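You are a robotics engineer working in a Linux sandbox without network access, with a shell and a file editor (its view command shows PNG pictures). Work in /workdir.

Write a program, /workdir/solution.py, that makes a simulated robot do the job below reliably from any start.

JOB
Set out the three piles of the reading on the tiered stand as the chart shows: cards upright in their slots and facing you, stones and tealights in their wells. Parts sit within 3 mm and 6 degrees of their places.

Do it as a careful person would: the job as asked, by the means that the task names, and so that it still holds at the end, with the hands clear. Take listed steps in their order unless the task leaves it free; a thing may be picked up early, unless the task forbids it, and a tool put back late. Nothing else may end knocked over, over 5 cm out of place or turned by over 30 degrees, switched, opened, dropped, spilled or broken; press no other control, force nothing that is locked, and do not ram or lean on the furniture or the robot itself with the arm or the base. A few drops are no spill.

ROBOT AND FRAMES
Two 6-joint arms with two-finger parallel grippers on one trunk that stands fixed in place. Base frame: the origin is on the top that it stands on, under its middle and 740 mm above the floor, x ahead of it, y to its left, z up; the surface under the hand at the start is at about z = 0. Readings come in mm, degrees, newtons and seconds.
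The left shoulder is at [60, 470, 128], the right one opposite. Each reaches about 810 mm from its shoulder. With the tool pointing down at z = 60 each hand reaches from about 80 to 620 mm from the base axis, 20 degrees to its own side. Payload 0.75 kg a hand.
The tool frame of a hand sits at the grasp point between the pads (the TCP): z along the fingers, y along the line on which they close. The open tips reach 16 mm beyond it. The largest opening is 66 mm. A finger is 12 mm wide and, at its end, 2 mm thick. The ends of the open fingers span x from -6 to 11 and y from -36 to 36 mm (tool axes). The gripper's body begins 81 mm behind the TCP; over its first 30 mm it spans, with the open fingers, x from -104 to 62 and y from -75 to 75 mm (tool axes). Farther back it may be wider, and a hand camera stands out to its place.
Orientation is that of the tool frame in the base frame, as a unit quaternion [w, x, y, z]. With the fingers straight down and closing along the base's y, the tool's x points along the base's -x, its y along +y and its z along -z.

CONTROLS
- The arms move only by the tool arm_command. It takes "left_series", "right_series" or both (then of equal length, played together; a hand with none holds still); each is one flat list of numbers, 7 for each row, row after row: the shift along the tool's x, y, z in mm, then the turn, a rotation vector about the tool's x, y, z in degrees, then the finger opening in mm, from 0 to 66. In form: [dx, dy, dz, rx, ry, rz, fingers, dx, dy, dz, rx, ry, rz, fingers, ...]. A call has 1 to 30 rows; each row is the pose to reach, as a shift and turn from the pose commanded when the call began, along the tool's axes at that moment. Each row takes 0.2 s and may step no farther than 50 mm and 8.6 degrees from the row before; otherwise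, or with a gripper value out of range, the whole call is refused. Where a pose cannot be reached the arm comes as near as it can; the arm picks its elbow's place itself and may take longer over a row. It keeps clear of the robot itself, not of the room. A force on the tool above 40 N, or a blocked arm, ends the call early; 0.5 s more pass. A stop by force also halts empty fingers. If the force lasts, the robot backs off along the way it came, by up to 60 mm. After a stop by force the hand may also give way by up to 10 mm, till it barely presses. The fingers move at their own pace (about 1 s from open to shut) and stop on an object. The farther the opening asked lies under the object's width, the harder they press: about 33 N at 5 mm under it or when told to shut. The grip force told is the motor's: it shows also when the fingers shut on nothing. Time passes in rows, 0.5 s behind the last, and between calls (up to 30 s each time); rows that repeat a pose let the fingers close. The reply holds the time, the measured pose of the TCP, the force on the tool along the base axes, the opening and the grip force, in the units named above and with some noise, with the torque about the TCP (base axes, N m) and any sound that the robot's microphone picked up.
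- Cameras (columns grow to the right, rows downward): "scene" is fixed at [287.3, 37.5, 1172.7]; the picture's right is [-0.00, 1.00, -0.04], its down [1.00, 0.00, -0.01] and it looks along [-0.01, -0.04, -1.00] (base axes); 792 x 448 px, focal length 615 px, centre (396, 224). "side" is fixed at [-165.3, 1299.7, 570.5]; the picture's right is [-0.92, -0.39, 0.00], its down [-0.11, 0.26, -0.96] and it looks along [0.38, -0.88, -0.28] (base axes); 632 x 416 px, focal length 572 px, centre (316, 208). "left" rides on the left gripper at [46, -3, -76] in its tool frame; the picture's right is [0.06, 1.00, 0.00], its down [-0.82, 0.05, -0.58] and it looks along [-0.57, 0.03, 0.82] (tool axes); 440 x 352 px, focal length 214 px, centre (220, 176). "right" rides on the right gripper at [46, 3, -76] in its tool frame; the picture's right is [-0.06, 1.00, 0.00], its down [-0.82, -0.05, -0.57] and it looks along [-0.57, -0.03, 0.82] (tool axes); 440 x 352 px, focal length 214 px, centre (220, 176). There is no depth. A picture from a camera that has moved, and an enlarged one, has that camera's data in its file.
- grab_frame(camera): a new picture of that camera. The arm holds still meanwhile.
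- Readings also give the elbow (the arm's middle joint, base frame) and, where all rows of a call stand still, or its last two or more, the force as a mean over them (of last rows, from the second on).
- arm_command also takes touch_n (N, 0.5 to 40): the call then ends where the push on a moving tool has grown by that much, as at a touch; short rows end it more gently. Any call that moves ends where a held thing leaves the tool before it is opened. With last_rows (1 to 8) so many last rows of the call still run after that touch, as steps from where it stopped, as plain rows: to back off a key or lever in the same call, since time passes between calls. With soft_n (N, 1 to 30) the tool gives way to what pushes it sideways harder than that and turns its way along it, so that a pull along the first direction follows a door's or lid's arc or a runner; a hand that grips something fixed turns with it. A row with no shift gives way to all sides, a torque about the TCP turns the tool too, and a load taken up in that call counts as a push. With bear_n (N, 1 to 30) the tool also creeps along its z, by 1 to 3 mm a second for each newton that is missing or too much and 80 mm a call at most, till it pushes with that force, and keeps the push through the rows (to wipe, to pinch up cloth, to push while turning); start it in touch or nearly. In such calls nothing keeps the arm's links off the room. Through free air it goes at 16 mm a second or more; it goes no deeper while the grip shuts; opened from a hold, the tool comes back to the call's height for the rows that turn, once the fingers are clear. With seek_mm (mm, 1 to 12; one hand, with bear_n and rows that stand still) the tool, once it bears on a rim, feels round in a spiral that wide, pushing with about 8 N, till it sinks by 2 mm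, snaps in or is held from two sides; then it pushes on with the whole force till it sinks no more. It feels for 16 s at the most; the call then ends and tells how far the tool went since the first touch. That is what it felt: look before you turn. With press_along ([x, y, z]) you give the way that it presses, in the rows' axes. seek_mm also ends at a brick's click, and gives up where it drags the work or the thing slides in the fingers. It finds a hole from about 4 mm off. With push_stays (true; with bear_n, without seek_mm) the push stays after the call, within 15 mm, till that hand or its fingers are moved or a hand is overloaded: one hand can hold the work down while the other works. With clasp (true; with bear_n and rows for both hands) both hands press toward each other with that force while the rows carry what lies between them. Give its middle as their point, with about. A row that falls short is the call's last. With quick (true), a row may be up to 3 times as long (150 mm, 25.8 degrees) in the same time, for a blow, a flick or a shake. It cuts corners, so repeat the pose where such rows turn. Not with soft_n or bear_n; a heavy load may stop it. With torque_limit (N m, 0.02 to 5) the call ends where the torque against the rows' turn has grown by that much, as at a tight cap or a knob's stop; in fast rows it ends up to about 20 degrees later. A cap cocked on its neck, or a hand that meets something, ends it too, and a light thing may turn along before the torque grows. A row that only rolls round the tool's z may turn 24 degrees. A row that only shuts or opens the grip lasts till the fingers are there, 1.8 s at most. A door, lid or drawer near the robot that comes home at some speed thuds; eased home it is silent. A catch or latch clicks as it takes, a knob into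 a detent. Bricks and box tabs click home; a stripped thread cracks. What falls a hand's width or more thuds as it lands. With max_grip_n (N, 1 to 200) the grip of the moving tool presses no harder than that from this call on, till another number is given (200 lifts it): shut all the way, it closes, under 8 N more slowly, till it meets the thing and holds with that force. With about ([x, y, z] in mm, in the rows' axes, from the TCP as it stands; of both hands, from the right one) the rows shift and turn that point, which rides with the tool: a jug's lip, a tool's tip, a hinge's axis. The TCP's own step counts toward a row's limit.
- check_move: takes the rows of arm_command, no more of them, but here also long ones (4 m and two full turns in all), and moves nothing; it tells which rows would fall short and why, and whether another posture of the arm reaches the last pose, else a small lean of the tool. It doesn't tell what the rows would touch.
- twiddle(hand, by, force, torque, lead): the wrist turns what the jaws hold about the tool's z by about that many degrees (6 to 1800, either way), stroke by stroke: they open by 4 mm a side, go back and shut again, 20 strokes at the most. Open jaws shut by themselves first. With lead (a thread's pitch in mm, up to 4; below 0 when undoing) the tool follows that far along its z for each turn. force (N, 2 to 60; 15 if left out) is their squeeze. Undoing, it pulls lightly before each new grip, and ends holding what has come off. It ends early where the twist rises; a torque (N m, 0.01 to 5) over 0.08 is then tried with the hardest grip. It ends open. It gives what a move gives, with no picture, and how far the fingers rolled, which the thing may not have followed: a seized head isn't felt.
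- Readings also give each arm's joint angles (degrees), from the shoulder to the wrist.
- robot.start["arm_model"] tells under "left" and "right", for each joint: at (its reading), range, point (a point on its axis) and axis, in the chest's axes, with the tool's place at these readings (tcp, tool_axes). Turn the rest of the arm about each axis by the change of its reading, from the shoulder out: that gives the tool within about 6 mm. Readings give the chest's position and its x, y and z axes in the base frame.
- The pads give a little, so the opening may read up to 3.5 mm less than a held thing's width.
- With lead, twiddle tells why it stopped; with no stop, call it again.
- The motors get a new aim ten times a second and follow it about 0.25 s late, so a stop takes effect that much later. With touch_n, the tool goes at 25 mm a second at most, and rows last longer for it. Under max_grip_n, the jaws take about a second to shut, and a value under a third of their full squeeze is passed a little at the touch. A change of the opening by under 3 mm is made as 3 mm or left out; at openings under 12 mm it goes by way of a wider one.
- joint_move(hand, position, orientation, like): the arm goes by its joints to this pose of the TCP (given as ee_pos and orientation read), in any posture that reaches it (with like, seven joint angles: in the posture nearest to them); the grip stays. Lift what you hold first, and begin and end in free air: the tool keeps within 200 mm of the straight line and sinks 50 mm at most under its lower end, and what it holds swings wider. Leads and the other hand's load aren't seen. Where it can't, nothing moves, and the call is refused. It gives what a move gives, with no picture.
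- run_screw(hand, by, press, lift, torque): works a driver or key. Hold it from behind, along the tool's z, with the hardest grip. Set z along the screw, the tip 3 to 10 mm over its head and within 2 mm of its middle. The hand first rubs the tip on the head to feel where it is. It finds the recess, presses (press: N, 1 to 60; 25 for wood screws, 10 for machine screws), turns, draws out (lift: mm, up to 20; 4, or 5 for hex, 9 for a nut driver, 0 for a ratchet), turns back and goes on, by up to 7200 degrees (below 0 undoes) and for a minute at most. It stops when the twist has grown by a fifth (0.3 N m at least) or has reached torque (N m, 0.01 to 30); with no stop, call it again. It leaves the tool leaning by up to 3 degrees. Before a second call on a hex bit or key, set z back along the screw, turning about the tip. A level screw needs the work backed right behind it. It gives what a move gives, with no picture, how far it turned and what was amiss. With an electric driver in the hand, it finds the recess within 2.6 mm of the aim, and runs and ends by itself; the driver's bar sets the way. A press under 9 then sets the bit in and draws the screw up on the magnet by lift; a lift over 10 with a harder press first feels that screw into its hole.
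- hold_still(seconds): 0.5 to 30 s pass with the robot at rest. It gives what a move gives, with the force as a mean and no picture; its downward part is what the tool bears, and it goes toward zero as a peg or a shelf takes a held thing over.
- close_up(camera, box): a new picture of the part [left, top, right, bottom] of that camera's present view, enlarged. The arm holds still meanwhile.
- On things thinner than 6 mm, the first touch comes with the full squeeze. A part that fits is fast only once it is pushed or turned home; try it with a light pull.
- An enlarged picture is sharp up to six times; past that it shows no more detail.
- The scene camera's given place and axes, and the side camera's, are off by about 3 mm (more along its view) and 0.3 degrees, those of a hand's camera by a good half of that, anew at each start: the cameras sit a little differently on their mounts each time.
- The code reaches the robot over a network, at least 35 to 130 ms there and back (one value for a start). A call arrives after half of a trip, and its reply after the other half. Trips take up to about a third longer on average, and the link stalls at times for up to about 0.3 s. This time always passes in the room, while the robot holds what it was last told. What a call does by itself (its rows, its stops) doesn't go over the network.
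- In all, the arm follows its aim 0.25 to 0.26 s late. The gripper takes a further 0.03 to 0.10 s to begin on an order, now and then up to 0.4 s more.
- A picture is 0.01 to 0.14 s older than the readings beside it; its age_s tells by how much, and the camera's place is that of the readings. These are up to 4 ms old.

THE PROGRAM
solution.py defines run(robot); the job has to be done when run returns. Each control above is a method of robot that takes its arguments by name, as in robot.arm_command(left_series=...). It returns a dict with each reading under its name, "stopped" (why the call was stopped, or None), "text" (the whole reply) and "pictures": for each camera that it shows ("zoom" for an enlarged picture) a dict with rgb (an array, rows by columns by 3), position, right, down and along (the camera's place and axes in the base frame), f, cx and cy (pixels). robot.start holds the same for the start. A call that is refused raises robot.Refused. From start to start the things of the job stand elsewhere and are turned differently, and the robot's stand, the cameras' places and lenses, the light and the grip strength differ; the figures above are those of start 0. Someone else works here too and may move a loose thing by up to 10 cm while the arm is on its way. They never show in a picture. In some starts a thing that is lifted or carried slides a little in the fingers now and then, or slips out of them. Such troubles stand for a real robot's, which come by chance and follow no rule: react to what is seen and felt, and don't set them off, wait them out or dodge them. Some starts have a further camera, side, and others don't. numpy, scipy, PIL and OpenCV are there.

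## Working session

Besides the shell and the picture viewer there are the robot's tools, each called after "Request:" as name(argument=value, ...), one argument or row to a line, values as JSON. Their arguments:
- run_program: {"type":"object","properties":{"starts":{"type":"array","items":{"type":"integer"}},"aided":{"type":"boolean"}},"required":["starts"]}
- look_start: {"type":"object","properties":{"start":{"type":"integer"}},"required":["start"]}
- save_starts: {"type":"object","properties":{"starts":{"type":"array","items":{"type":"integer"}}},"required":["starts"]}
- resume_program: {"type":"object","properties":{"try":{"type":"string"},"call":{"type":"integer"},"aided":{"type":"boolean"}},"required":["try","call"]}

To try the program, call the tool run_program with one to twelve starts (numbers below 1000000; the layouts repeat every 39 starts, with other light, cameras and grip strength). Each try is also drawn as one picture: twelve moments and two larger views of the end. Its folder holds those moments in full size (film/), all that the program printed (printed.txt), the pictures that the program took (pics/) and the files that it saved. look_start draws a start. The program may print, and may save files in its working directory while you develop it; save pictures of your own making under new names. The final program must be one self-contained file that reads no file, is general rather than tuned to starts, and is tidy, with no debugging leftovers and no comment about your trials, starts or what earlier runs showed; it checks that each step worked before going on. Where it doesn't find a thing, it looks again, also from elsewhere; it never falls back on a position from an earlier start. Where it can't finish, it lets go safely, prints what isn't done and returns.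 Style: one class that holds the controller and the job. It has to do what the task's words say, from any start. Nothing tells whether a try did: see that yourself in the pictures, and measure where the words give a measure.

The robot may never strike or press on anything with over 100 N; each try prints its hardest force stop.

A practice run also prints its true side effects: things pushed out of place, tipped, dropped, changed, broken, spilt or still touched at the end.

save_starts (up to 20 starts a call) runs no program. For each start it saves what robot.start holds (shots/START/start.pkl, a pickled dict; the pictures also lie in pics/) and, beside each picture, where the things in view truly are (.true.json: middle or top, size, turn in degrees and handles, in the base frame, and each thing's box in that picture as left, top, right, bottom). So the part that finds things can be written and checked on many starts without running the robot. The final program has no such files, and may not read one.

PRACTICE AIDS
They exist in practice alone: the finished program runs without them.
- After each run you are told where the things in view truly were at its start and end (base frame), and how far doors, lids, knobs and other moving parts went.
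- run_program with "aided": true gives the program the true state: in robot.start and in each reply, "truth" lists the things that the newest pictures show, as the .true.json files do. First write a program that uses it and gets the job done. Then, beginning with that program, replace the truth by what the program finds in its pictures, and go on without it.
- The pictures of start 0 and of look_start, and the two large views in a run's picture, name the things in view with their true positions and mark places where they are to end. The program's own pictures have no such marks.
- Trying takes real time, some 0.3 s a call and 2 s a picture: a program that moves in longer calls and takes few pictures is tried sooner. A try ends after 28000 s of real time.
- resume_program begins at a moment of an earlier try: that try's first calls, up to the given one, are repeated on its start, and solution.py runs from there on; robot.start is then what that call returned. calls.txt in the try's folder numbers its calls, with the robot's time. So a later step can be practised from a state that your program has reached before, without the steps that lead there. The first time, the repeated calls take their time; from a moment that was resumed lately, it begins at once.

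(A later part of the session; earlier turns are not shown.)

```bash
cd /workdir; ls; wc -l src/*.py; ls dev | tr '\n' ' '; cat b.sh; cat src/a_geom.py
```

```text
__pycache__
b.sh
dev
pics
runs
shots
solution.py
src
start0
view
   331 src/a_geom.py
   239 src/b_edges.py
   368 src/c_find.py
   328 src/d_motion.py
   455 src/e_look.py
   290 src/f_handle.py
   133 src/g_job.py
  2144 total
an.py an2.py arm.py ba.py ba0.py ba2.py base.py cards.py chart.py chart2.py col.py dbg.py e1.py e2.py e3.py e4.py e5.py e6.py ed.py exp1.py exp2.py exp3.py exp4.py exp5.py faces.pkl fallen.pkl fallen_fit0.pkl fit.py full.py grip.py keep.pkl kin.py lg.py mont.py mount.py n.sh off.py p1.py rect.py servo.py sight.pkl sight2.pkl st.py stub.py surv.py survey.py t10.py t11.py t12.py t13.py t14.py t15.py t16.py t17.py t18.py t19.py t2.py t20.py t21.py t22.pkl t22.py t23.py t24.py t25.pkl t25.py t26.py t27.py t28.py t29.py t3.py t30.py t31.py t32.py t33.py t4.py t5.py t6.py t7.py t8.py t9.py t_chart.py t_stand.py tru.py walls.py #!/bin/bash
cd /workdir; cat src/[a-z]_*.py > solution.py
if [ -n "$1" ]; then cat dev/dbg.py dev/$1.py >> solution.py; fi
python3 -m py_compile solution.py && wc -l solution.py
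"""Set out a three-pile card reading on the tiered stand, as its chart shows.

Lengths are in mm and angles in degrees.  A pose is a 4 x 4 matrix in the base
frame.  Joint angles run from the shoulder to the tool and are the true ones,
that is, the readings plus the offsets found by looking at the stand.
"""

from functools import partial
from itertools import product
from types import SimpleNamespace as Record

import cv2
import numpy as np
from scipy.linalg import block_diag
from scipy.optimize import least_squares, linear_sum_assignment
from scipy.sparse.csgraph import dijkstra
from scipy.spatial.transform import Rotation

# The stand, in its own frame: origin on the table under its middle.
MAT_TOP, MAT_FRONT, MAT_BACK, MAT_HALF_WIDTH = 9.0, -121.0, 164.0, 410.0
STAND_FRONT, STAND_BACK, STAND_HALF_WIDTH = -102.9, 103.1, 182.7
TRAY_TOP = 27.0
STEP_START, STEP_DEPTH = -24.0, 42.0
STEP_TOPS, STEP_NAMES = (33.0, 58.0, 83.0), ("low", "middle", "top")
PILE_YS = (118.0, 0.0, -118.0)
SLOT_HALF_LENGTH, SLOT_DEPTH = 50.0, 16.0
WELL_X = -64.7
WELLS = {"stone": Record(y=31.0, radius=15.2, depth=8.0),
         "tealight": Record(y=-26.9, radius=20.8, depth=5.0)}

# The loose things, in their own frames: origin in the middle of the foot.
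CARD_WIDTH, CARD_HEIGHT = 97.0, 142.0
RACK_FLOOR, RACK_DEPTH = 11.0, 18.0
PRINT_SCALE = np.array([1.0, 0.99, 0.99])
HALF_SIZES = {"card": (0.5, CARD_WIDTH / 2, CARD_HEIGHT / 2),
              "stone": (14.5, 14.5, 21.0), "tealight": (19.5, 19.5, 7.5)}
# Radius and height of the rings that outline a stone, and the wax of a tealight.
PROFILES = {"stone": [(13.1, 0), (14.1, 1.5), (14.4, 6), (14.6, 14), (14.6, 21), (13.4, 27),
                      (12.1, 32), (9.0, 37), (6.3, 40.5), (3.5, 42)],
            "tealight": [(18.2, 14.3)]}
# Redness and blueness, against the grey mat, of the parts and of what lies around them.
PART_COLOURS = {("green", "stone"): (-0.39, -0.33), ("pink", "stone"): (0.18, 0.02),
                ("blue", "stone"): (-0.12, 0.55), ("yellow", "tealight"): (0.13, -1.07),
                ("teal", "tealight"): (-0.91, -0.04), ("pink", "tealight"): (0.62, 0.30)}
OTHER_COLOURS = [(0.0, 0.0), (0.08, -0.15), (0.16, -0.31), (0.34, -0.41), (0.3, -0.25),
                 (0.55, -0.45), (0.2, -0.5)]
BACK_COLOUR = (-0.12, -0.33)

# The chart, in its own frame: origin in the middle of its lower edge.
CHART_WIDTH, CHART_HEIGHT, CHART_LEAN = 421.0, 302.0, 30.2
CHART_COLUMNS, CHART_ROWS = (117.5, 1.0, -115.5), (89.8, 157.5, 225.1)
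THUMBNAIL_SIZE = np.array([0.0, 42.8, 63.3])
CHART_SPOTS = {"stone": (-2.0, 36.0), "tealight": (-57.0, 36.0)}

# The arms.
UPPER_ARM, ELBOW_SET, FOREARM, HAND = 305.94, 11.31, 300.0, 199.75
JOINT_LOW = np.array([-120.0, -70.0, 30.0, -150.0, 12.0, -168.0])
JOINT_HIGH = np.array([120.0, 64.0, 160.0, 150.0, 116.0, 168.0])
WIDEST = 66.0
UP = np.array([0.0, 0.0, 1.0])
TURNED_OVER = np.diag([-1.0, -1.0, 1.0, 1.0])


class Trouble(Exception):
    """A step did not work out."""


# --------------------------------------------------------------------------
# Frames

def turn(axis, angle):
    """Rotation matrices about the x (0), y (1) or z (2) axis."""
    angle = np.radians(angle)
    matrix = np.zeros(np.shape(angle) + (3, 3))
    i, j = (axis + 1) % 3, (axis + 2) % 3
    matrix[..., axis, axis] = 1
    matrix[..., i, i] = matrix[..., j, j] = np.cos(angle)
    matrix[..., j, i] = np.sin(angle)
    matrix[..., i, j] = -np.sin(angle)
    return matrix


def heading(pose):
    return np.degrees(np.arctan2(pose[1, 0], pose[0, 0]))


def rotation(vector):
    return Rotation.from_rotvec(vector, degrees=True).as_matrix()


def rotation_vector(matrix):
    return Rotation.from_matrix(matrix).as_rotvec(degrees=True)


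def frame(origin=(0, 0, 0), axes=np.eye(3)):
    origin, axes = np.asarray(origin, float), np.asarray(axes, float)
    pose = np.zeros(np.broadcast_shapes(origin.shape[:-1], axes.shape[:-2]) + (4, 4))
    pose[..., :3, :3], pose[..., :3, 3], pose[..., 3, 3] = axes, origin, 1
    return pose


def invert(pose):
    return np.linalg.inv(pose)


def place(pose, points):
    """Points of a pose's frame, in the frame that the pose is given in."""
    return np.asarray(points, float) @ pose[:3, :3].T + pose[:3, 3]


def shifted(pose, shift):
    return frame(pose[..., :3, 3] + shift, pose[..., :3, :3])


def nudged(pose, change):
    """A pose shifted and turned along its own axes by six numbers."""
    return pose @ frame(change[:3], rotation(change[3:]))


def difference(pose, other):
    """The six numbers by which pose is nudged to give other."""
    step = invert(pose) @ other
    return np.r_[step[:3, 3], rotation_vector(step[:3, :3])]


def unit(vectors):
    vectors = np.asarray(vectors, float)
    return vectors / (np.linalg.norm(vectors, axis=-1, keepdims=True) + 1e-12)


def angle_between(a, b):
    return np.degrees(np.arccos(np.clip((unit(a) * unit(b)).sum(-1), -1, 1)))


def swing(a, b):
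    """The least rotation that takes direction a to direction b."""
    return rotation(unit(np.cross(a, b)) * angle_between(a, b)[..., None])


def pointing_down(yaw, tilt=0.0):
    """Tool axes for fingers that point down, tilted about their closing line."""
    return turn(2, yaw) @ turn(1, 180.0 + np.asarray(tilt))


# --------------------------------------------------------------------------
# Arm kinematics

def linkage(shoulder, q):
    """Elbow, wrist and tool pose for joint angles of shape (..., 6)."""
    base = turn(2, q[..., 0])
    elbow = shoulder + UPPER_ARM * (base @ turn(1, q[..., 1] + ELBOW_SET))[..., 2]
    forearm = base @ turn(1, q[..., 1] + q[..., 2] - 90)
    wrist = elbow + FOREARM * forearm[..., 0]
    axes = forearm @ turn(0, q[..., 3]) @ turn(1, q[..., 4] + 90) @ turn(2, q[..., 5])
    return elbow, wrist, frame(wrist + HAND * axes[..., 2], axes)


def forward(shoulder, q):
    return linkage(shoulder, q)[2]


def inverse(shoulder, tool):
    """Joint angles, elbow up and wrist bent down, for tool poses."""
    reach = tool[..., :3, 3] - HAND * tool[..., :3, 2] - shoulder
    out, up = np.hypot(reach[..., 0], reach[..., 1]), reach[..., 2]
    span = np.hypot(out, up)
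    cosine = (UPPER_ARM ** 2 + span ** 2 - FOREARM ** 2) / (2 * UPPER_ARM * span)
    upper = np.arctan2(out, up) - np.arccos(np.clip(cosine, -1, 1))
    dip = np.degrees(np.arctan2(UPPER_ARM * np.cos(upper) - up, out - UPPER_ARM * np.sin(upper)))
    base = np.degrees(np.arctan2(reach[..., 1], reach[..., 0]))
    lift = np.degrees(upper) - ELBOW_SET
    hand = np.swapaxes(turn(2, base) @ turn(1, dip), -1, -2) @ tool[..., :3, :3] @ turn(1, -90.0)
    wrist = np.degrees([np.arctan2(hand[..., 1, 0], -hand[..., 2, 0]),
                        np.arccos(np.clip(hand[..., 0, 0], -1, 1)),
                        np.arctan2(hand[..., 0, 1], hand[..., 0, 2])])
    return np.stack([base, lift, dip + 90 - lift, *wrist], axis=-1)


def in_range(q):
    return ((q >= JOINT_LOW) & (q <= JOINT_HIGH)).all(-1)


def shoulder_load(q):
    """Gravity's torque on the shoulder, as a share of that at full stretch."""
    upper = np.sin(np.radians(q[..., 1] + ELBOW_SET))
    lower = np.cos(np.radians(q[..., 1] + q[..., 2] - 90))
    hand = forward(np.zeros(3), q * [0, 1, 1, 1, 1, 1])[..., 0, 2]
    return 0.585 * upper + 0.355 * lower + 0.06 * hand


def joint_loads(q):
    """Gravity's torque on each joint, as a share of its most, less its usual share."""
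    roll, pitch = np.radians(q[..., 3]), np.radians(q[..., 4])
    dip = np.radians(q[..., 1] + q[..., 2] - 90)
    loads = np.zeros(q.shape)
    loads[..., 1] = shoulder_load(q) - 0.7
    loads[..., 2] = np.cos(dip) - 0.8
    loads[..., 3] = -np.cos(dip) * np.sin(roll) * np.sin(pitch)
    loads[..., 4] = np.cos(dip) * np.cos(roll) * np.cos(pitch) - np.sin(dip) * np.sin(pitch)
    return loads


def droop(q):
    """How far each joint comes to rest from its command, friction aside."""
    sag = np.zeros(q.shape)
    sag[..., 1] = 1.6 * shoulder_load(q) + 0.08
    sag[..., 2] = 0.5
    sag[..., 4] = 0.1
    return sag


def friction(q):
    """How far each joint trails its command."""
    lag = np.zeros(q.shape) + [0.3, 0.0, 0.38, 0.11, 0.11, 0.18]
    lag[..., 1] = 0.15 + 0.75 * np.abs(shoulder_load(q))
    return lag


# --------------------------------------------------------------------------
# Bodies: the robot is a set of balls (x, y, z, radius), the room a set of solids.

def gripper_balls(width, padding=0.0):
    """The fingers, and the body of the gripper grown by padding."""
    fingers, body = [], [(53, 0, -78, 15), (-5, 0, -112, 32), (-42, 0, -112, 22),
                         (0, 0, -150, 30), (0, 0, -195, 34)]
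    for side in (-1, 1):
        for z in (14.5, 10, 4, -4, -14, -27, -42, -58):
            back = min(16 - z, 56)
            radius, half = max(1.5, 1 + 0.195 * back), 6 + 0.3 * back
            fingers += [(x + 1, side * (width / 2 + radius), z, radius)
                        for x in (radius - half, 0, half - radius)]
        body += [(x, side * y, -84, 16) for x in (-8, 8) for y in (12, 37, 62)]
        body += [(x, side * 12, z, 13) for x in (-95, -66) for z in (-101, -124)]
    return np.vstack([fingers, np.add(body, [0, 0, 0, padding])])


def thing_balls(kind):
    if kind == "card":
        across = np.linspace(-0.5, 0.5, 8) * (CARD_WIDTH - 2)
        return np.array([(0, y, z, 1) for y in across
                         for z in np.linspace(1, CARD_HEIGHT - 1, 11)
                         if z < 2 or abs(y) == across[-1]])
    if kind == "stone":
        return np.array([(0, 0, 13, 14.5), (0, 0, 29, 13)], float)
    around = np.radians(np.arange(0, 360, 45))
    return np.array([(12 * np.cos(a), 12 * np.sin(a), 7.5, 7.5) for a in around])


def arm_balls(shoulder, q, hand_balls):
    """All balls of an arm for joint angles of shape (n, 6), as (n, balls, 4)."""
    elbow, wrist, tool = linkage(shoulder, q)
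    along = np.linspace(0, 1, 7)[:-1, None]
    corner = shoulder + FOREARM * (turn(2, q[:, 0]) @ turn(1, q[:, 1]))[..., 2]
    centres = [hand_balls[:, :3] @ np.swapaxes(tool[:, :3, :3], 1, 2) + tool[:, None, :3, 3],
               elbow[:, None] + along * (wrist - elbow)[:, None], corner[:, None],
               elbow[:, None] + along[1:4] * (shoulder - elbow)[:, None]]
    radii = np.r_[hand_balls[:, 3], [36] * 6, 56, [36] * 3]
    centres = np.concatenate(centres, axis=1)
    return np.dstack([centres, np.broadcast_to(radii, centres.shape[:2])])


def solid(pose, low, high, round_=False):
    """A box, or the cylinder within it, by two corners in a pose's frame."""
    low, high = np.asarray(low, float), np.asarray(high, float)
    return Record(pose=pose @ frame((low + high) / 2), half=(high - low) / 2, round=round_)


def thing_solid(kind, pose, slack=0.0):
    x, y, z = HALF_SIZES[kind]
    return solid(pose, (-x - slack, -y - slack, 0), (x + slack, y + slack, 2 * z + slack),
                 kind != "card")


def stand_solids(stand):
    solids = [solid(stand, (STAND_FRONT, -STAND_HALF_WIDTH, -20),
                    (STEP_START, STAND_HALF_WIDTH, TRAY_TOP))]
    for i, top in enumerate(STEP_TOPS):
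        solids.append(solid(stand, (STEP_START + i * STEP_DEPTH, -STAND_HALF_WIDTH, -20),
                            (STEP_START + (i + 1) * STEP_DEPTH, STAND_HALF_WIDTH, top)))
    return solids


def clearance(balls, solids):
    """The least gap to any solid, for each set in balls of shape (n, balls, 4)."""
    gap = np.full(len(balls), 1e3)
    centres, radii = balls[..., :3], balls[..., 3]
    low, high = centres.min((0, 1)), centres.max((0, 1))
    for body in solids:
        extent = np.abs(body.pose[:3, :3]) @ body.half + 80
        if (body.pose[:3, 3] + extent < low).any() or (body.pose[:3, 3] - extent > high).any():
            continue
        x, y, z = np.moveaxis(np.abs((centres - body.pose[:3, 3]) @ body.pose[:3, :3]), -1, 0)
        if body.round:
            out = [np.hypot(x, y) - body.half[0], z - body.half[2]]
        else:
            out = [x - body.half[0], y - body.half[1], z - body.half[2]]
        outside = np.sqrt(sum(np.maximum(part, 0) ** 2 for part in out))
        inside = np.minimum(np.maximum.reduce(out), 0)
        gap = np.minimum(gap, (outside + inside - radii).min(1))
    return gap


def ball_clearance(balls, others):
    """The least gap to the big balls of another arm."""
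    mine, others = balls[:, balls[0, :, 3] > 10], others[others[:, 3] > 4]
    squares = ((mine[..., :3] ** 2).sum(-1)[..., None] + (others[:, :3] ** 2).sum(-1)
               - 2 * mine[..., :3] @ others[:, :3].T)
    return (np.sqrt(np.maximum(squares, 0)) - mine[..., 3:] - others[:, 3]).min((1, 2))


def hidden(eye, points, solids, balls=()):
    """Which points a solid or a ball hides from the eye."""
    result = np.zeros(len(points), bool)
    for body in solids:
        local = invert(body.pose)
        start = place(local, points)
        ray = place(local, eye) - start + 1e-9
        half = np.where(body.half > 3, body.half - 2, body.half)
        a, b = (-half - start) / ray, (half - start) / ray
        enter, leave = np.minimum(a, b).max(1), np.maximum(a, b).min(1)
        result |= (enter < leave) & (leave > 0) & (enter < 1)
    if len(balls):
        centres, radii = balls[:, :3] - eye, 1.35 * balls[:, 3] + 1
        ahead = np.linalg.norm(centres, axis=1) > radii + 2
        centres, radii = centres[ahead], radii[ahead]
        length = np.linalg.norm(points - eye, axis=1, keepdims=True)
        along = (points - eye) @ centres.T / length
        near = (centres ** 2).sum(1) - along ** 2 < radii ** 2
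        result |= (near & (along > 0) & (along < length)).any(1)
    return result
```

```bash
cd /workdir; cat src/b_edges.py src/c_find.py
```

```text
# --------------------------------------------------------------------------
# Pictures and edge models

# An edge is a fall in one of the first three tones, or else any step in colour.
BRIGHTNESS, WARMTH, LIKENESS, GREENNESS, CONTRAST = range(5)


def make_view(picture, pose, balls):
    """A picture with its camera's pose and the robot's balls at that moment."""
    smooth = cv2.GaussianBlur(picture["rgb"].astype(np.float32), (0, 0), 0.7)
    logs = np.log(smooth + 8)
    tones = np.dstack([np.log(smooth.mean(2) + 8), 1.2 * (logs[..., 0] - logs[..., 2]),
                       np.zeros_like(logs[..., 0]), 3 * (logs[..., 1] - logs.mean(2))])
    return Record(rgb=smooth, tones=tones, pose=pose, balls=balls, f=picture["f"], zoom=1.0,
                  centre=np.array([picture["cx"], picture["cy"]]) - 0.5,
                  size=np.array(smooth.shape[1::-1]))


def given_pose(picture):
    left, _, right = np.linalg.svd(np.transpose([picture[k] for k in ("right", "down", "along")]))
    return frame(picture["position"], left @ right)


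def project(view, points):
    local = (points - view.pose[:3, 3]) @ view.pose[:3, :3]
    return view.centre + view.f * local[..., :2] / np.maximum(local[..., 2:], 1e-3)


def rays(view, pixels):
    flat = (np.asarray(pixels, float) - view.centre) / view.f
    return unit(np.concatenate([flat, np.ones_like(flat[..., :1])], axis=-1) @ view.pose[:3, :3].T)


def on_level(view, pixels, z):
    """Where the rays through pixels meet the level z."""
    eye, directions = view.pose[:3, 3], rays(view, pixels)
    return eye + directions * (z - eye[2]) / directions[..., 2:]


def sample(image, pixels):
    """The image at pixels of shape (rows, columns, 2)."""
    pixels = np.clip(pixels, -9, 9999).astype(np.float32)
    return cv2.remap(image, pixels[..., 0], pixels[..., 1], cv2.INTER_CUBIC,
                     borderMode=cv2.BORDER_REPLICATE)


def in_picture(view, points, border=3):
    pixels = project(view, points)
    return ((pixels > border) & (pixels < view.size - 1 - border)).all(-1)


def seen(view, points, solids=()):
    return in_picture(view, points) & ~hidden(view.pose[:3, 3], points, solids, view.balls)


def edge(a, b, dark, tone, step=8.0, trim=4.0):
    """Rows of point, direction, direction of the lower tone, and kind of tone."""
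    a, b = np.array(a, float), np.array(b, float)
    length = np.linalg.norm(b - a)
    places = np.linspace(trim, length - trim, max(3, round(length / step)))
    return np.array([[*(a + unit(b - a) * s), *unit(b - a), *dark, tone] for s in places])


def moved_edges(pose, edges):
    axes = pose[:3, :3]
    return np.c_[place(pose, edges[:, :3]), edges[:, 3:6] @ axes.T, edges[:, 6:9] @ axes.T,
                 edges[:, 9]]


def stand_edges():
    """Slots and wells are dark; the outline is warm wood against the grey mat."""
    edges, half, sides = [], SLOT_HALF_LENGTH, (-STAND_HALF_WIDTH, STAND_HALF_WIDTH)
    for i, top in enumerate(STEP_TOPS):
        start = STEP_START + i * STEP_DEPTH
        x = start + STEP_DEPTH / 2
        for y in PILE_YS:
            edges += [edge((x + dx, y - half, top + dz), (x + dx, y + half, top + dz),
                           (-np.sign(dx), 0, 0), BRIGHTNESS)
                      for dx, dz in ((1.4, -1.4), (-1.8, -0.6))]
            edges += [edge((x - 0.8, y + end, top - 2), (x + 1.2, y + end, top - 2),
                           (0, -np.sign(end), 0), BRIGHTNESS, trim=0.8) for end in (-half, half)]
        edges += [edge((start, y, top - 2.2), (start + STEP_DEPTH, y, top - 2.2),
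                       (0, np.sign(y), 0), WARMTH, 4) for y in sides]
    edges += [edge((STAND_FRONT, y, TRAY_TOP - 2.2), (STEP_START, y, TRAY_TOP - 2.2),
                   (0, np.sign(y), 0), WARMTH, 4) for y in sides]
    edges += [edge((x, sides[0], z - 2.2), (x, sides[1], z - 2.2), (np.sign(x), 0, 0), WARMTH)
              for x, z in ((STAND_FRONT, TRAY_TOP), (STAND_BACK, STEP_TOPS[-1]))]
    for y in PILE_YS:
        for well in WELLS.values():
            for axes in turn(2, np.arange(0, 360, 15)):
                point = (WELL_X, y + well.y, TRAY_TOP - 1.65) + well.radius * axes[:, 0]
                edges.append([[*point, *axes[:, 1], *-axes[:, 0], BRIGHTNESS]])
    return np.vstack(edges)


def lay_edges(view, edges, solids):
    """Pixels of the edges, their normals toward the lower tone, and which are seen."""
    points, eye = edges[:, :3], view.pose[:3, 3]
    pixels = project(view, points)
    along = unit(project(view, points + 0.5 * edges[:, 3:6]) - pixels)
    normals = along[:, ::-1] * [-1, 1]
    normals *= np.sign(((project(view, points + 0.5 * edges[:, 6:9]) - pixels) * normals)
                       .sum(1, keepdims=True))
    outline = (edges[:, 9] != WARMTH) | (((eye - points) * edges[:, 6:9]).sum(1) < -2)
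    return pixels, normals, outline & seen(view, points, solids)


def match_edges(view, edges, solids, radius):
    """For each visible edge point, the nearest fitting step in the picture."""
    pixels, normals, shown = lay_edges(view, edges, solids)
    index = np.flatnonzero(shown)
    pixels, normals = pixels[index], normals[index]
    if not len(index):
        return Record(index=index, pixels=pixels, normals=normals, weights=np.zeros(0))
    steps = np.arange(-radius - 1, radius + 1.01, 0.5)
    rows = np.arange(len(index))
    tones = sample(view.tones, pixels[:, None] + steps[:, None] * normals[:, None])
    falls, steps = tones[:, :-2] - tones[:, 2:], steps[1:-1]
    contrast = np.linalg.norm(falls[..., [BRIGHTNESS, WARMTH, GREENNESS]], axis=-1)
    falls = np.dstack([falls, 0.7 * contrast])[rows, :, edges[index, 9].astype(int)]
    best = (falls * np.exp(-0.5 * (steps / radius) ** 2))[:, 1:-1].argmax(1) + 1
    before, peak, after = (falls[rows, best + k] for k in (-1, 0, 1))
    curve = np.minimum(before - 2 * peak + after, -1e-6)
    offsets = steps[best] + 0.25 * np.clip((before - after) / curve, -2, 2)
    weights = np.clip((peak - 0.025) / 0.06, 0, 1) * (peak >= np.maximum(before, after) - 0.003)
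    return Record(index=index, pixels=pixels + offsets[:, None] * normals, normals=normals,
                  weights=weights)


def fit_edges(views, model, pose, spread, radii, solids=(), tolerance=0.7, aim=1e-3, start=None):
    """Refine the pose of an edge model, searching each of the radii in turn.

    The model is an array of edges, or a function that gives one for a view and a
    pose.  The pose may be off by about spread (six numbers), each camera's aim by
    about aim degrees.  The search begins at start, if that is given.
    """
    first, pose = pose, pose if start is None else start
    views = [Record(**vars(view)) for view in views]
    spread = np.r_[spread, np.repeat([np.radians(aim) * view.f for view in views], 2)]
    prior, shifts = np.diag(1 / spread ** 2), np.zeros(2 * len(views))
    for radius in radii:
        edges = [model(view, pose) if callable(model) else model for view in views]
        matches = [match_edges(view, moved_edges(pose, own), solids, radius)
                   for view, own in zip(views, edges)]
        weights = np.concatenate([match.weights for match in matches])
        normals = block_diag(*[match.normals for match in matches])

        def misses(at):
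            return np.concatenate([
                ((project(view, place(at, own[match.index, :3])) - match.pixels)
                 * match.normals).sum(1) for view, own, match in zip(views, edges, matches)])

        for _ in range(4):
            miss = misses(pose)
            slopes = np.transpose([misses(nudged(pose, d)) - miss for d in 0.01 * np.eye(6)])
            slopes = np.hstack([slopes / 0.01, normals])
            scale = max(0.6 * tolerance, radius / 4)
            trust = 2 * weights / tolerance ** 2 / (1 + (miss / scale) ** 2) ** 2
            information = slopes.T @ (slopes * trust[:, None])
            pull = slopes.T @ (trust * miss) + prior @ np.r_[difference(first, pose), shifts]
            step = -np.linalg.solve(information + prior, pull)
            pose, shifts = nudged(pose, step[:6]), shifts + step[6:]
            for view, shift in zip(views, step[6:].reshape(-1, 2)):
                view.centre = view.centre + shift
    good = (weights > 0.3) & (np.abs(miss) < tolerance)
    return Record(pose=pose, information=information[:6, :6], count=good.sum(),
                  share=good.sum() / max(len(good), 1))


def best_shift(view, edges, solids, reach):
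    """The shift in pixels, up to reach, that lays the edges best on the picture."""
    if not hasattr(view, "slopes"):
        tones = cv2.GaussianBlur(view.tones, (0, 0), 0.8)
        slopes = np.stack([cv2.Sobel(tones, -1, 1, 0), cv2.Sobel(tones, -1, 0, 1)], axis=-1) / 8
        slopes /= np.linalg.norm(slopes, axis=-1, keepdims=True) + 0.04
        view.slopes = np.pad(slopes.transpose(2, 3, 0, 1), [(0, 0)] * 2 + [(60, 60)] * 2)
    pixels, normals, shown = lay_edges(view, edges, solids)
    score = np.zeros((2 * reach + 1,) * 2, np.float32)
    for (u, v), normal, tone in zip(pixels[shown].round().astype(int) + 60, normals[shown],
                                    edges[shown, 9].astype(int)):
        patch = view.slopes[tone, :, v - reach:v + reach + 1, u - reach:u + reach + 1]
        score -= normal[0] * patch[0] + normal[1] * patch[1]
    v, u = np.unravel_index(score.argmax(), score.shape)
    return score.max(), np.array([u, v]) - reach


def resect(view, edges, solids, doubt):
    """The camera's true pose from known edges; its aim may be off by doubt degrees."""
    first, best = view.pose, (-np.inf, view.pose)
    aims = (-3, 0, 3) if doubt > 3 else (0,)
    rolls = np.arange(-doubt, doubt + 0.1, 1.5) if doubt > 1 else (0,)
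    reach = int(min(12, 4 + 8 * doubt) * view.zoom)
    for change in product(aims, aims, rolls):
        view.pose = first @ frame(axes=rotation(change))
        score, (u, v) = best_shift(view, edges[::2], solids, reach)
        if score > best[0]:
            best = score, view.pose @ frame(axes=rotation(np.degrees([v, -u, 0]) / view.f))
    view.pose = guess = best[1]
    fit = fit_edges([view], moved_edges(invert(guess), edges), guess @ invert(first) @ guess,
                    [6 * doubt] * 3 + [1.2 * doubt] * 3, (6, 4, 3, 2, 2)[int(doubt <= 1):], solids,
                    start=guess)
    view.pose = first
    fit.pose = guess @ invert(fit.pose) @ guess
    return fit


def plan_grid(xs, ys, z):
    x, y = np.meshgrid(xs, ys, indexing="ij")
    return np.dstack([x, y, np.full(x.shape, z)])


def find_stand(view):
    """The pose of the stand, a warm oblong on a grey mat, in a picture from above."""
    grid = plan_grid(np.arange(40, 640, 3.0), np.arange(-520, 520, 3.0), 45.0)
    warmth = sample(view.tones[..., WARMTH], project(view, grid))
    warmth = np.where(in_picture(view, grid), warmth, np.median(warmth)).astype(np.float32)
    local = plan_grid(np.arange(-171, 172, 3.0), np.arange(-240, 241, 3.0), 0.0)
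    best = (-np.inf, None)
    for yaw in range(-20, 21, 2):
        x, y, _ = np.moveaxis(np.abs(local @ turn(2, yaw)), -1, 0)
        out = np.maximum(x + STAND_FRONT, y - STAND_HALF_WIDTH)
        inner, ring = (out < 0) & (out > -30), (out > 0) & (out < 24)
        contrast = cv2.filter2D(warmth, -1, inner / inner.sum() - ring / ring.sum())
        where = np.unravel_index(contrast.argmax(), contrast.shape)
        if contrast.max() > best[0]:
            best = contrast.max(), frame(grid[where] * [1, 1, 0], turn(2, yaw))
    rough, edges, best = best[1], stand_edges(), (-np.inf, None)
    size = (view.pose[2, 3] - 45) / view.f
    for yaw in np.arange(-4, 4.1, 1.0):
        pose = rough @ frame(axes=turn(2, yaw))
        score, shift = best_shift(view, moved_edges(pose, edges), stand_solids(pose),
                                  int(24 / size))
        if score > best[0]:
            best = score, shifted(pose, size * (view.pose[:3, :2] @ shift) * [1, 1, 0])
    fit = fit_edges([view], edges, best[1], (10, 10, 6, 0.4, 0.4, 2), (4, 3, 2, 2),
                    stand_solids(best[1]))
    return frame(fit.pose[:3, 3] * [1, 1, 0], turn(2, heading(fit.pose))), fit



# --------------------------------------------------------------------------
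# The chart and the cards

def oblong_edges(y, z, half_width, half_height, inward, step=8.0, tone=BRIGHTNESS):
    """An oblong in the plane x = 0, darker inside (inward 1) or outside (-1)."""
    corners = [(0, y + a * half_width, z + b * half_height)
               for a, b in ((-1, -1), (1, -1), (1, 1), (-1, 1))]
    sides = zip(corners, corners[1:] + corners[:1])
    return [edge(a, b, inward * unit((0, y, z) - np.add(a, b) / 2), tone, step)
            for a, b in sides]


def chart_edges():
    edges = oblong_edges(0, CHART_HEIGHT / 2, CHART_WIDTH / 2, CHART_HEIGHT / 2, -1)
    del edges[2]
    for y in CHART_COLUMNS:
        for z in CHART_ROWS:
            edges += oblong_edges(y, z, *THUMBNAIL_SIZE[1:] / 2, 1)
    return np.vstack(edges)


def find_chart(view, stand):
    """The pose of the chart, which leans somewhere behind the stand."""
    edges, best = chart_edges(), (-np.inf, None)
    for y in range(-160, 161, 40):
        for yaw in range(-12, 13, 2):
            pose = stand @ frame((225, y, 5), turn(2, yaw) @ turn(1, CHART_LEAN))
            score, shift = best_shift(view, moved_edges(pose, edges), (), 24)
            if score > best[0]:
                middle = place(pose, (0, 0, CHART_ROWS[0]))
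                moved = on_level(view, project(view, middle) + shift, middle[2])
                best = score, shifted(pose, moved - middle)
    return fit_edges([view], edges, best[1], (8, 8, 8, 1, 1, 2), (4, 3, 2, 2), tolerance=1.0)


def fit_chart(views, chart):
    """The chart's pose in close views.  Other lines run beside the edges of its little
    cards, so the fit starts where there is most paper around them and least within."""
    edges, scores = chart_edges(), 0.0
    shifts = face_grid(*[np.arange(-7, 7.1, 0.5)] * 2).reshape(-1, 3)
    for view in views:
        shown = edges[seen(view, place(chart, edges[:, :3])) & in_picture(
            view, place(chart, edges[:, :3]), 20)]
        for inward, weight in ((-1.5, 1.0), (1.5, -0.5)) if len(shown) else ():
            points = place(chart, shifts[:, None] + shown[:, :3] + inward * shown[:, 6:9])
            scores += weight * sample(view.tones[..., BRIGHTNESS], project(view, points)).sum(1)
    return fit_edges(views, edges, chart, (4, 4, 4, 0.3, 0.2, 0.2), (4, 3, 3), tolerance=1.2,
                     start=chart @ frame(shifts[np.argmax(scores)]))


def face_grid(ys, zs):
    """Points of the plane x = 0, laid out as a picture that is seen from the front."""
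    y, z = np.meshgrid(ys, zs)
    return np.dstack([0 * y, y, z])


def face_points():
    """One point for each square millimetre of a card's face."""
    return face_grid(CARD_WIDTH / 2 - 0.5 - np.arange(CARD_WIDTH),
                     CARD_HEIGHT - 0.5 - np.arange(CARD_HEIGHT))


def thumbnail_points(chart, step, pile):
    shares = (face_points() - CARD_HEIGHT / 2 * UP) / (1, CARD_WIDTH, CARD_HEIGHT)
    return place(chart, shares * THUMBNAIL_SIZE + (0, CHART_COLUMNS[pile], CHART_ROWS[step]))


def colour_tones(rgb):
    """Logarithmic brightness, redness and blueness."""
    red, green, blue = np.moveaxis(np.log(np.maximum(rgb, 0) + 4), -1, 0)
    return np.stack([(red + green + blue) / 3, red - green, blue - green], axis=-1)


def colours_at(view, points):
    return sample(view.rgb, project(view, points)[None])[0]


def hue(colours):
    """The typical redness and blueness of some colours."""
    return np.median(colour_tones(colours), axis=0)[1:]


def face_edges(face):
    """An edge model of the picture on a card, without the card's own outline."""
    tone = cv2.GaussianBlur(np.log(np.maximum(face.mean(2), 0) + 8), (0, 0), 0.8)
    slope = np.dstack([cv2.Sobel(tone, -1, 1, 0), cv2.Sobel(tone, -1, 0, 1)]) / 8
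    strength, uphill = np.linalg.norm(slope, axis=2), unit(slope)
    pixels = np.dstack(np.meshgrid(np.arange(CARD_WIDTH), np.arange(CARD_HEIGHT)))
    before, after = (sample(strength, pixels + k * uphill) for k in (-1, 1))
    crest = (strength > np.maximum(before, after)) & (strength > 0.025)
    offset = (before - after) / np.minimum(2 * (before + after - 2 * strength), -1e-9)
    downhill = np.dstack([0 * strength, uphill])
    middle = CARD_HEIGHT / 2 * UP
    points = (face_points() - offset[..., None] * downhill - middle) * PRINT_SCALE + middle
    points[..., 0] = -HALF_SIZES["card"][0]
    edges = []
    for top in range(3, int(CARD_HEIGHT) - 7, 5):
        for left in range(3, int(CARD_WIDTH) - 7, 5):
            cell = (strength * crest)[top:top + 5, left:left + 5]
            at = tuple(np.unravel_index(cell.argmax(), cell.shape) + np.array([top, left]))
            if cell.any():
                edges.append([*points[at], *np.cross((1, 0, 0), downhill[at]), *downhill[at],
                              BRIGHTNESS])
    return np.array(edges)


def find_faces(view, faces, middle):
    """Likeness and pose of the best match for each face among the cards that stand in
    holders about a middle pose.  Only their heads show."""
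    def shrunk(rgb):
        return cv2.GaussianBlur(colour_tones(rgb), (0, 0), 1.0)[::2, ::2].astype(np.float32)

    heads = [shrunk(face[1:38]) for face in faces]
    grid = face_grid(np.arange(180, -180, -1.0), np.arange(16, -54, -1.0))
    found = [(-1.0, None)] * len(faces)
    for yaw in range(-12, 13, 4):
        for x in range(-160, 181, 20):
            plane = middle @ frame((x, 0, RACK_FLOOR + CARD_HEIGHT), turn(2, yaw))
            points = place(plane, grid)
            picture = shrunk(sample(view.rgb, project(view, points)))
            for i, head in enumerate(heads):
                _, score, _, (u, v) = cv2.minMaxLoc(
                    cv2.matchTemplate(picture, head, cv2.TM_CCOEFF_NORMED))
                match = points[2 * v, 2 * u + int(CARD_WIDTH / 2)]
                if score > found[i][0] and in_picture(view, match):
                    top = on_level(view, project(view, match), plane[2, 3] - 1.5)
                    found[i] = score, frame(top - (CARD_HEIGHT - 1.5) * UP, plane[:3, :3])
    return found


# --------------------------------------------------------------------------
# Cards that have fallen

def card_back():
    """The back that all cards share: a gold frame and rosette on olive green."""
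    size = np.array([CARD_WIDTH, CARD_HEIGHT], int)
    lines = np.zeros(4 * size[::-1], np.float32)
    cv2.rectangle(lines, (30, 30), (4 * size - 31).tolist(), 1, 5)
    for axes in turn(2, np.arange(0, 360, 30)):
        cv2.circle(lines, (2 * size + 66 * axes[:2, 0]).round().astype(int).tolist(), 66, 1, 3)
    gold = cv2.resize(lines, size.tolist(), interpolation=cv2.INTER_AREA)[..., None]
    return (55, 62, 42) + gold * (110, 85, 45)


def shown_edges(card, view, pose):
    """The edge model of the side that a card shows to a view."""
    if place(invert(pose), view.pose[:3, 3])[0] < 0:
        return card.edges
    return moved_edges(TURNED_OVER, card.back_edges)


def attitudes(full_turn):
    """Axes, in a camera's frame, of cards that show it a side at all slants and spins."""
    frontal = np.array([[0, -1, 0], [0, 0, -1], [1, 0, 0.0]])
    return [turn(2, about) @ turn(0, slant) @ turn(2, spin - about) @ frontal
            for slant, ways in ((0, 1), (38, 4), (54, 6), (65, 8), (73, 10))
            for about in np.arange(ways) * 180 / ways for spin in range(0, full_turn, 15)]


def match_side(view, image, pattern, distance, full_turn):
    """Rough poses of the flat things, about this far off, that look most like a pattern of
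    one pixel to the millimetre.  A slant looks the same either way."""
    cell = 5.0 * view.f / distance
    small = cv2.resize(image, None, fx=1 / cell, fy=1 / cell, interpolation=cv2.INTER_AREA)
    small = cv2.copyMakeBorder(small, 6, 6, 6, 6, cv2.BORDER_REPLICATE)
    pattern, half = cv2.GaussianBlur(pattern, (0, 0), 2.5), np.array(pattern.shape[1::-1]) / 2
    matches, poses = [], []
    for axes in attitudes(full_turn):
        warp = -axes[:2, 1:] / 5.0
        reach = np.ceil(np.abs(warp) @ half)
        warped, mask = [cv2.warpAffine(layer, np.c_[warp, reach - warp @ half],
                                       (2 * reach + 1).astype(int).tolist())
                        for layer in (pattern, np.ones(pattern.shape[:2], np.float32))]
        mask = np.uint8(mask > 0.99)
        scores = np.nan_to_num(cv2.matchTemplate(small, warped, cv2.TM_CCOEFF_NORMED, mask=mask))
        _, score, _, corner = cv2.minMaxLoc(scores * (scores < 1))
        matches.append((score - 2 / mask.sum() ** 0.5, (corner + reach - 5.5) * cell - 0.5, axes))
    kept = []
    for _, pixel, axes in sorted(matches, key=lambda match: -match[0]):
        if len(kept) < 5 and all(np.linalg.norm(pixel - other) > 4 * cell
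                                 or np.abs(axes - its)[:2, 1:].max() > 0.5 for other, its in kept):
            kept.append((pixel, axes))
            ray = rays(view, pixel)
            aimed = swing(view.pose[:3, 2], ray) @ view.pose[:3, :3]
            middle = view.pose[:3, 3] + ray * distance / (ray @ view.pose[:3, 2])
            poses += [frame(middle, aimed @ slanted) @ frame(-CARD_HEIGHT / 2 * UP)
                      for slanted in (axes, axes * np.outer((1, 1, -1), (-1, 1, 1)))]
    return poses


def align_side(view, image, pattern, pose, solids):
    """Refine the pose of a pattern on an image, from blurred to sharp."""
    height, width = pattern.shape[:2]
    grid = face_grid(width / 2 - np.arange(0.5, width, 3), height / 2 - np.arange(0.5, height, 3))
    pattern = cv2.GaussianBlur(pattern, (0, 0), 1.2)[::3, ::3]
    pose = pose @ frame(CARD_HEIGHT / 2 * UP)
    for blur in (2.5, 2.5, 1.5, 1.5, 1.5, 0.7, 0.7, 0.7):
        shown = seen(view, place(pose, grid).reshape(-1, 3), solids).reshape(*grid.shape[:2], 1)

        def misses(change):
            miss = np.atleast_3d(sample(image, project(view, place(nudged(pose, change), grid)))
                                 - pattern) * shown
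            miss = (miss - miss.sum((0, 1)) / max(shown.sum(), 1)) * shown
            return cv2.GaussianBlur(miss, (0, 0), blur).ravel()

        miss = misses(np.zeros(6))
        slopes = np.transpose([misses(step) - misses(-step) for step in np.eye(6)]) / 2
        trusted = slopes / (1 + (miss[:, None] / 0.15) ** 2)
        pose = nudged(pose, -1.3 * np.linalg.solve(trusted.T @ slopes + 1e-4 * np.eye(6),
                                                   trusted.T @ miss))
    return pose @ frame(-CARD_HEIGHT / 2 * UP)


def find_fallen(view, card, spot, solids):
    """Fits of a card, face up or down and at any slant, in a view of about this spot."""
    distance = (spot - view.pose[:3, 3]) @ view.pose[:3, 2]
    colours = cv2.GaussianBlur(view.colours, (0, 0), view.f / distance)
    green = np.exp(-(((colours[..., 1:] - BACK_COLOUR) / (0.14, 0.2)) ** 2).sum(-1) ** 2)
    back = np.pad(np.ones(card.face.shape[:2], np.float32), 12)
    fits = []
    for image, pattern, side, full_turn in (
            (colours, colour_tones(card.face), frame(), 360), (green, back, TURNED_OVER, 180)):
        image = image.astype(np.float32)
        for pose in match_side(view, image, pattern, distance, full_turn):
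            pose = align_side(view, image, pattern, pose, solids) @ side
            fits.append(fit_edges([view], partial(shown_edges, card), pose, (20, 20, 20, 8, 8, 8),
                                  (5, 4, 3, 2, 2), solids, 0.9))
    return sorted(fits, key=lambda fit: -fit.count * fit.share)


# --------------------------------------------------------------------------
# The stones and the tealights

def middle_of(kind, pose):
    return place(pose, HALF_SIZES[kind][2] * UP)


def pose_about(kind, middle, axis=UP):
    """The pose, with a level y axis, of a thing with this middle and axis."""
    axes = turn(2, np.degrees(np.arctan2(axis[1], axis[0]))) @ turn(1, angle_between(axis, UP))
    return frame(middle - HALF_SIZES[kind][2] * axes[:, 2], axes)


def squared(kind, inside):
    """A thing's pose in the tool's frame once the pads have centred and aligned it."""
    axes = inside[:3, :3]
    if kind == "card":
        axes = swing(axes[:, 0], axes[:, 0] * [0, 1, 0]) @ axes
    else:
        axes = swing(axes[:, 2], axes[:, 2] * [1, 0, 1]) @ axes
    waist = GRIP_HEIGHT[kind] * UP
    return frame(place(inside, waist) * [1, 0, 1] - axes @ waist, axes)


def box_corners(middle, half):
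    return middle + np.multiply(half, 2.0 * np.indices((2, 2, 2)).reshape(3, -1).T - 1)


def ring_points(kind):
    around = turn(2, np.arange(0, 360, 6))[:, :, 0]
    return np.vstack([radius * around + z * UP for radius, z in PROFILES[kind]])


def outline_edges(kind, tone, view, pose):
    """The edge model of a round thing's outline in a view."""
    points = ring_points(kind)
    pixels = project(view, place(pose, points)).astype(np.float32)
    hull = cv2.convexHull(pixels, returnPoints=False).ravel()
    hull = np.r_[hull, hull[0]]
    length = np.r_[0, np.linalg.norm(np.diff(pixels[hull], axis=0), axis=1).cumsum()]
    even = np.linspace(0, length[-1], 60, endpoint=False)

    def spaced(along):
        return np.transpose([np.interp(along % length[-1], length, c) for c in points[hull].T])

    here, step = spaced(even), length[-1] / 200
    return np.c_[here, unit(spaced(even + step) - spaced(even - step)),
                 unit(here - here.mean(0)), np.full(len(here), tone)]


def paint(mask, view, points, value):
    """Fill what the hull of these points covers in a view."""
    depth = (points - view.pose[:3, 3]) @ view.pose[:3, 2] - 10
    front, back = depth > 0, depth <= 0
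    if not front.any():
        return mask
    share = depth[front, None] / (depth[front, None] - depth[back])
    cuts = points[front, None] + share[..., None] * (points[back] - points[front, None])
    pixels = project(view, np.vstack([points[front], cuts.reshape(-1, 3)]))
    return cv2.fillConvexPoly(mask, cv2.convexHull(pixels.round().astype(np.int32)), value)


def colour_classes(view, grey, covers):
    """For each pixel, the number of the nearest colour in the palette; -1 where covered."""
    view.colours = colour_tones(view.rgb) - np.r_[0, grey].astype(np.float32)
    palette = np.float32([*PART_COLOURS.values(), *OTHER_COLOURS])
    chroma = cv2.GaussianBlur(view.colours[..., 1:], (0, 0), 0.8)
    classes = np.linalg.norm(chroma[:, :, None] - palette, axis=-1).argmin(-1).astype(np.int16)
    for points in covers:
        paint(classes, view, points, -1)
    return classes


def coloured_like(view, part):
    return view.classes == list(PART_COLOURS).index((part.colour, part.kind))


def find_blobs(view, part, supports):
    """Patches of a part's colour and size, the likeliest first."""
    mask = cv2.morphologyEx(np.uint8(coloured_like(view, part)), cv2.MORPH_OPEN, np.ones((2, 2)))
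    mask = cv2.morphologyEx(mask, cv2.MORPH_CLOSE, np.ones((5, 5)))
    count, labels, stats, centres = cv2.connectedComponentsWithStats(mask)
    eye, blobs = view.pose[:3, 3], []
    for i in 1 + np.flatnonzero(stats[1:, 4] > 30):
        line = eye + np.arange(40.0, 1700, 2)[:, None] * rays(view, centres[i])
        gaps = clearance(np.c_[line, np.zeros(len(line))][:, None], supports)
        point = line[max(0, np.argmax(gaps < 0) - 10)]
        area = stats[i, 4] * ((point - eye) @ view.pose[:3, 2] / view.f) ** 2 / 900
        spread = np.linalg.eigvalsh(np.cov(np.nonzero(labels == i)))
        fullness = stats[i, 4] / (4 * np.pi * spread[1])
        if gaps.min() < 0 and 0.2 < area < 2.2 and fullness > 0.25:
            blobs.append(Record(point=point, view=view, pixel=centres[i],
                                colour=np.median(view.colours[labels == i], axis=0),
                                flaw=abs(np.log(area)) + 2 * max(0, 0.6 - fullness)))
    return sorted(blobs, key=lambda blob: blob.flaw)


def set_likeness(view, colour):
    view.tones[..., LIKENESS] = -np.linalg.norm((view.colours - colour) * [0.3, 1, 1], axis=-1)


def crossing(blobs):
    """The point nearest to the lines of sight of some blobs."""
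    normal, pull = 1e-3 * np.eye(3), 1e-3 * blobs[0].point
    for blob in blobs:
        ray = rays(blob.view, blob.pixel)
        across = np.eye(3) - np.outer(ray, ray)
        normal, pull = normal + across, pull + across @ blob.view.pose[:3, 3]
    return np.linalg.solve(normal, pull)


def fit_outline(kind, views, pose, spread, solids, reach, aim=1e-3):
    """Lay a round thing's outline on some views, from up to reach off.  The rim of a stone
    mirrors what is around it, so its own colour only leads the way."""
    scale = views[0].f / np.linalg.norm(middle_of(kind, pose) - views[0].pose[:3, 3])
    radii, tolerance = np.maximum(2, scale * np.geomspace(reach, 1.6, 5)), max(0.8, 0.55 * scale)
    fit = fit_edges(views, partial(outline_edges, kind, LIKENESS), pose, spread, radii, solids,
                    tolerance, aim)
    if kind == "stone":
        fit = fit_edges(views, partial(outline_edges, kind, CONTRAST), pose, spread, radii[-2:],
                        solids, 1.4 * tolerance, aim, fit.pose)
    return fit


def fit_part(kind, blobs, solids):
    """The pose of a round thing, standing or lying, from its blobs in several views."""
    for blob in blobs:
        set_likeness(blob.view, blob.colour)
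    views, point = [blob.view for blob in blobs], crossing(blobs)
    axes = [UP, *(turn(2, np.arange(0, 360, 45)) @ (1, 0, 0 if kind == "stone" else 0.8))]
    fits = []
    for axis in axes:
        start = pose_about(kind, point, axis)
        start = shifted(start, point - place(start, ring_points(kind).mean(0) * 0.9))
        fits.append(fit_outline(kind, views, start, (8, 8, 8, 25, 25, 1), solids, 7.0, 0.25))
    return max(fits, key=lambda fit: fit.count + 3 * fit.pose[2, 2])
```

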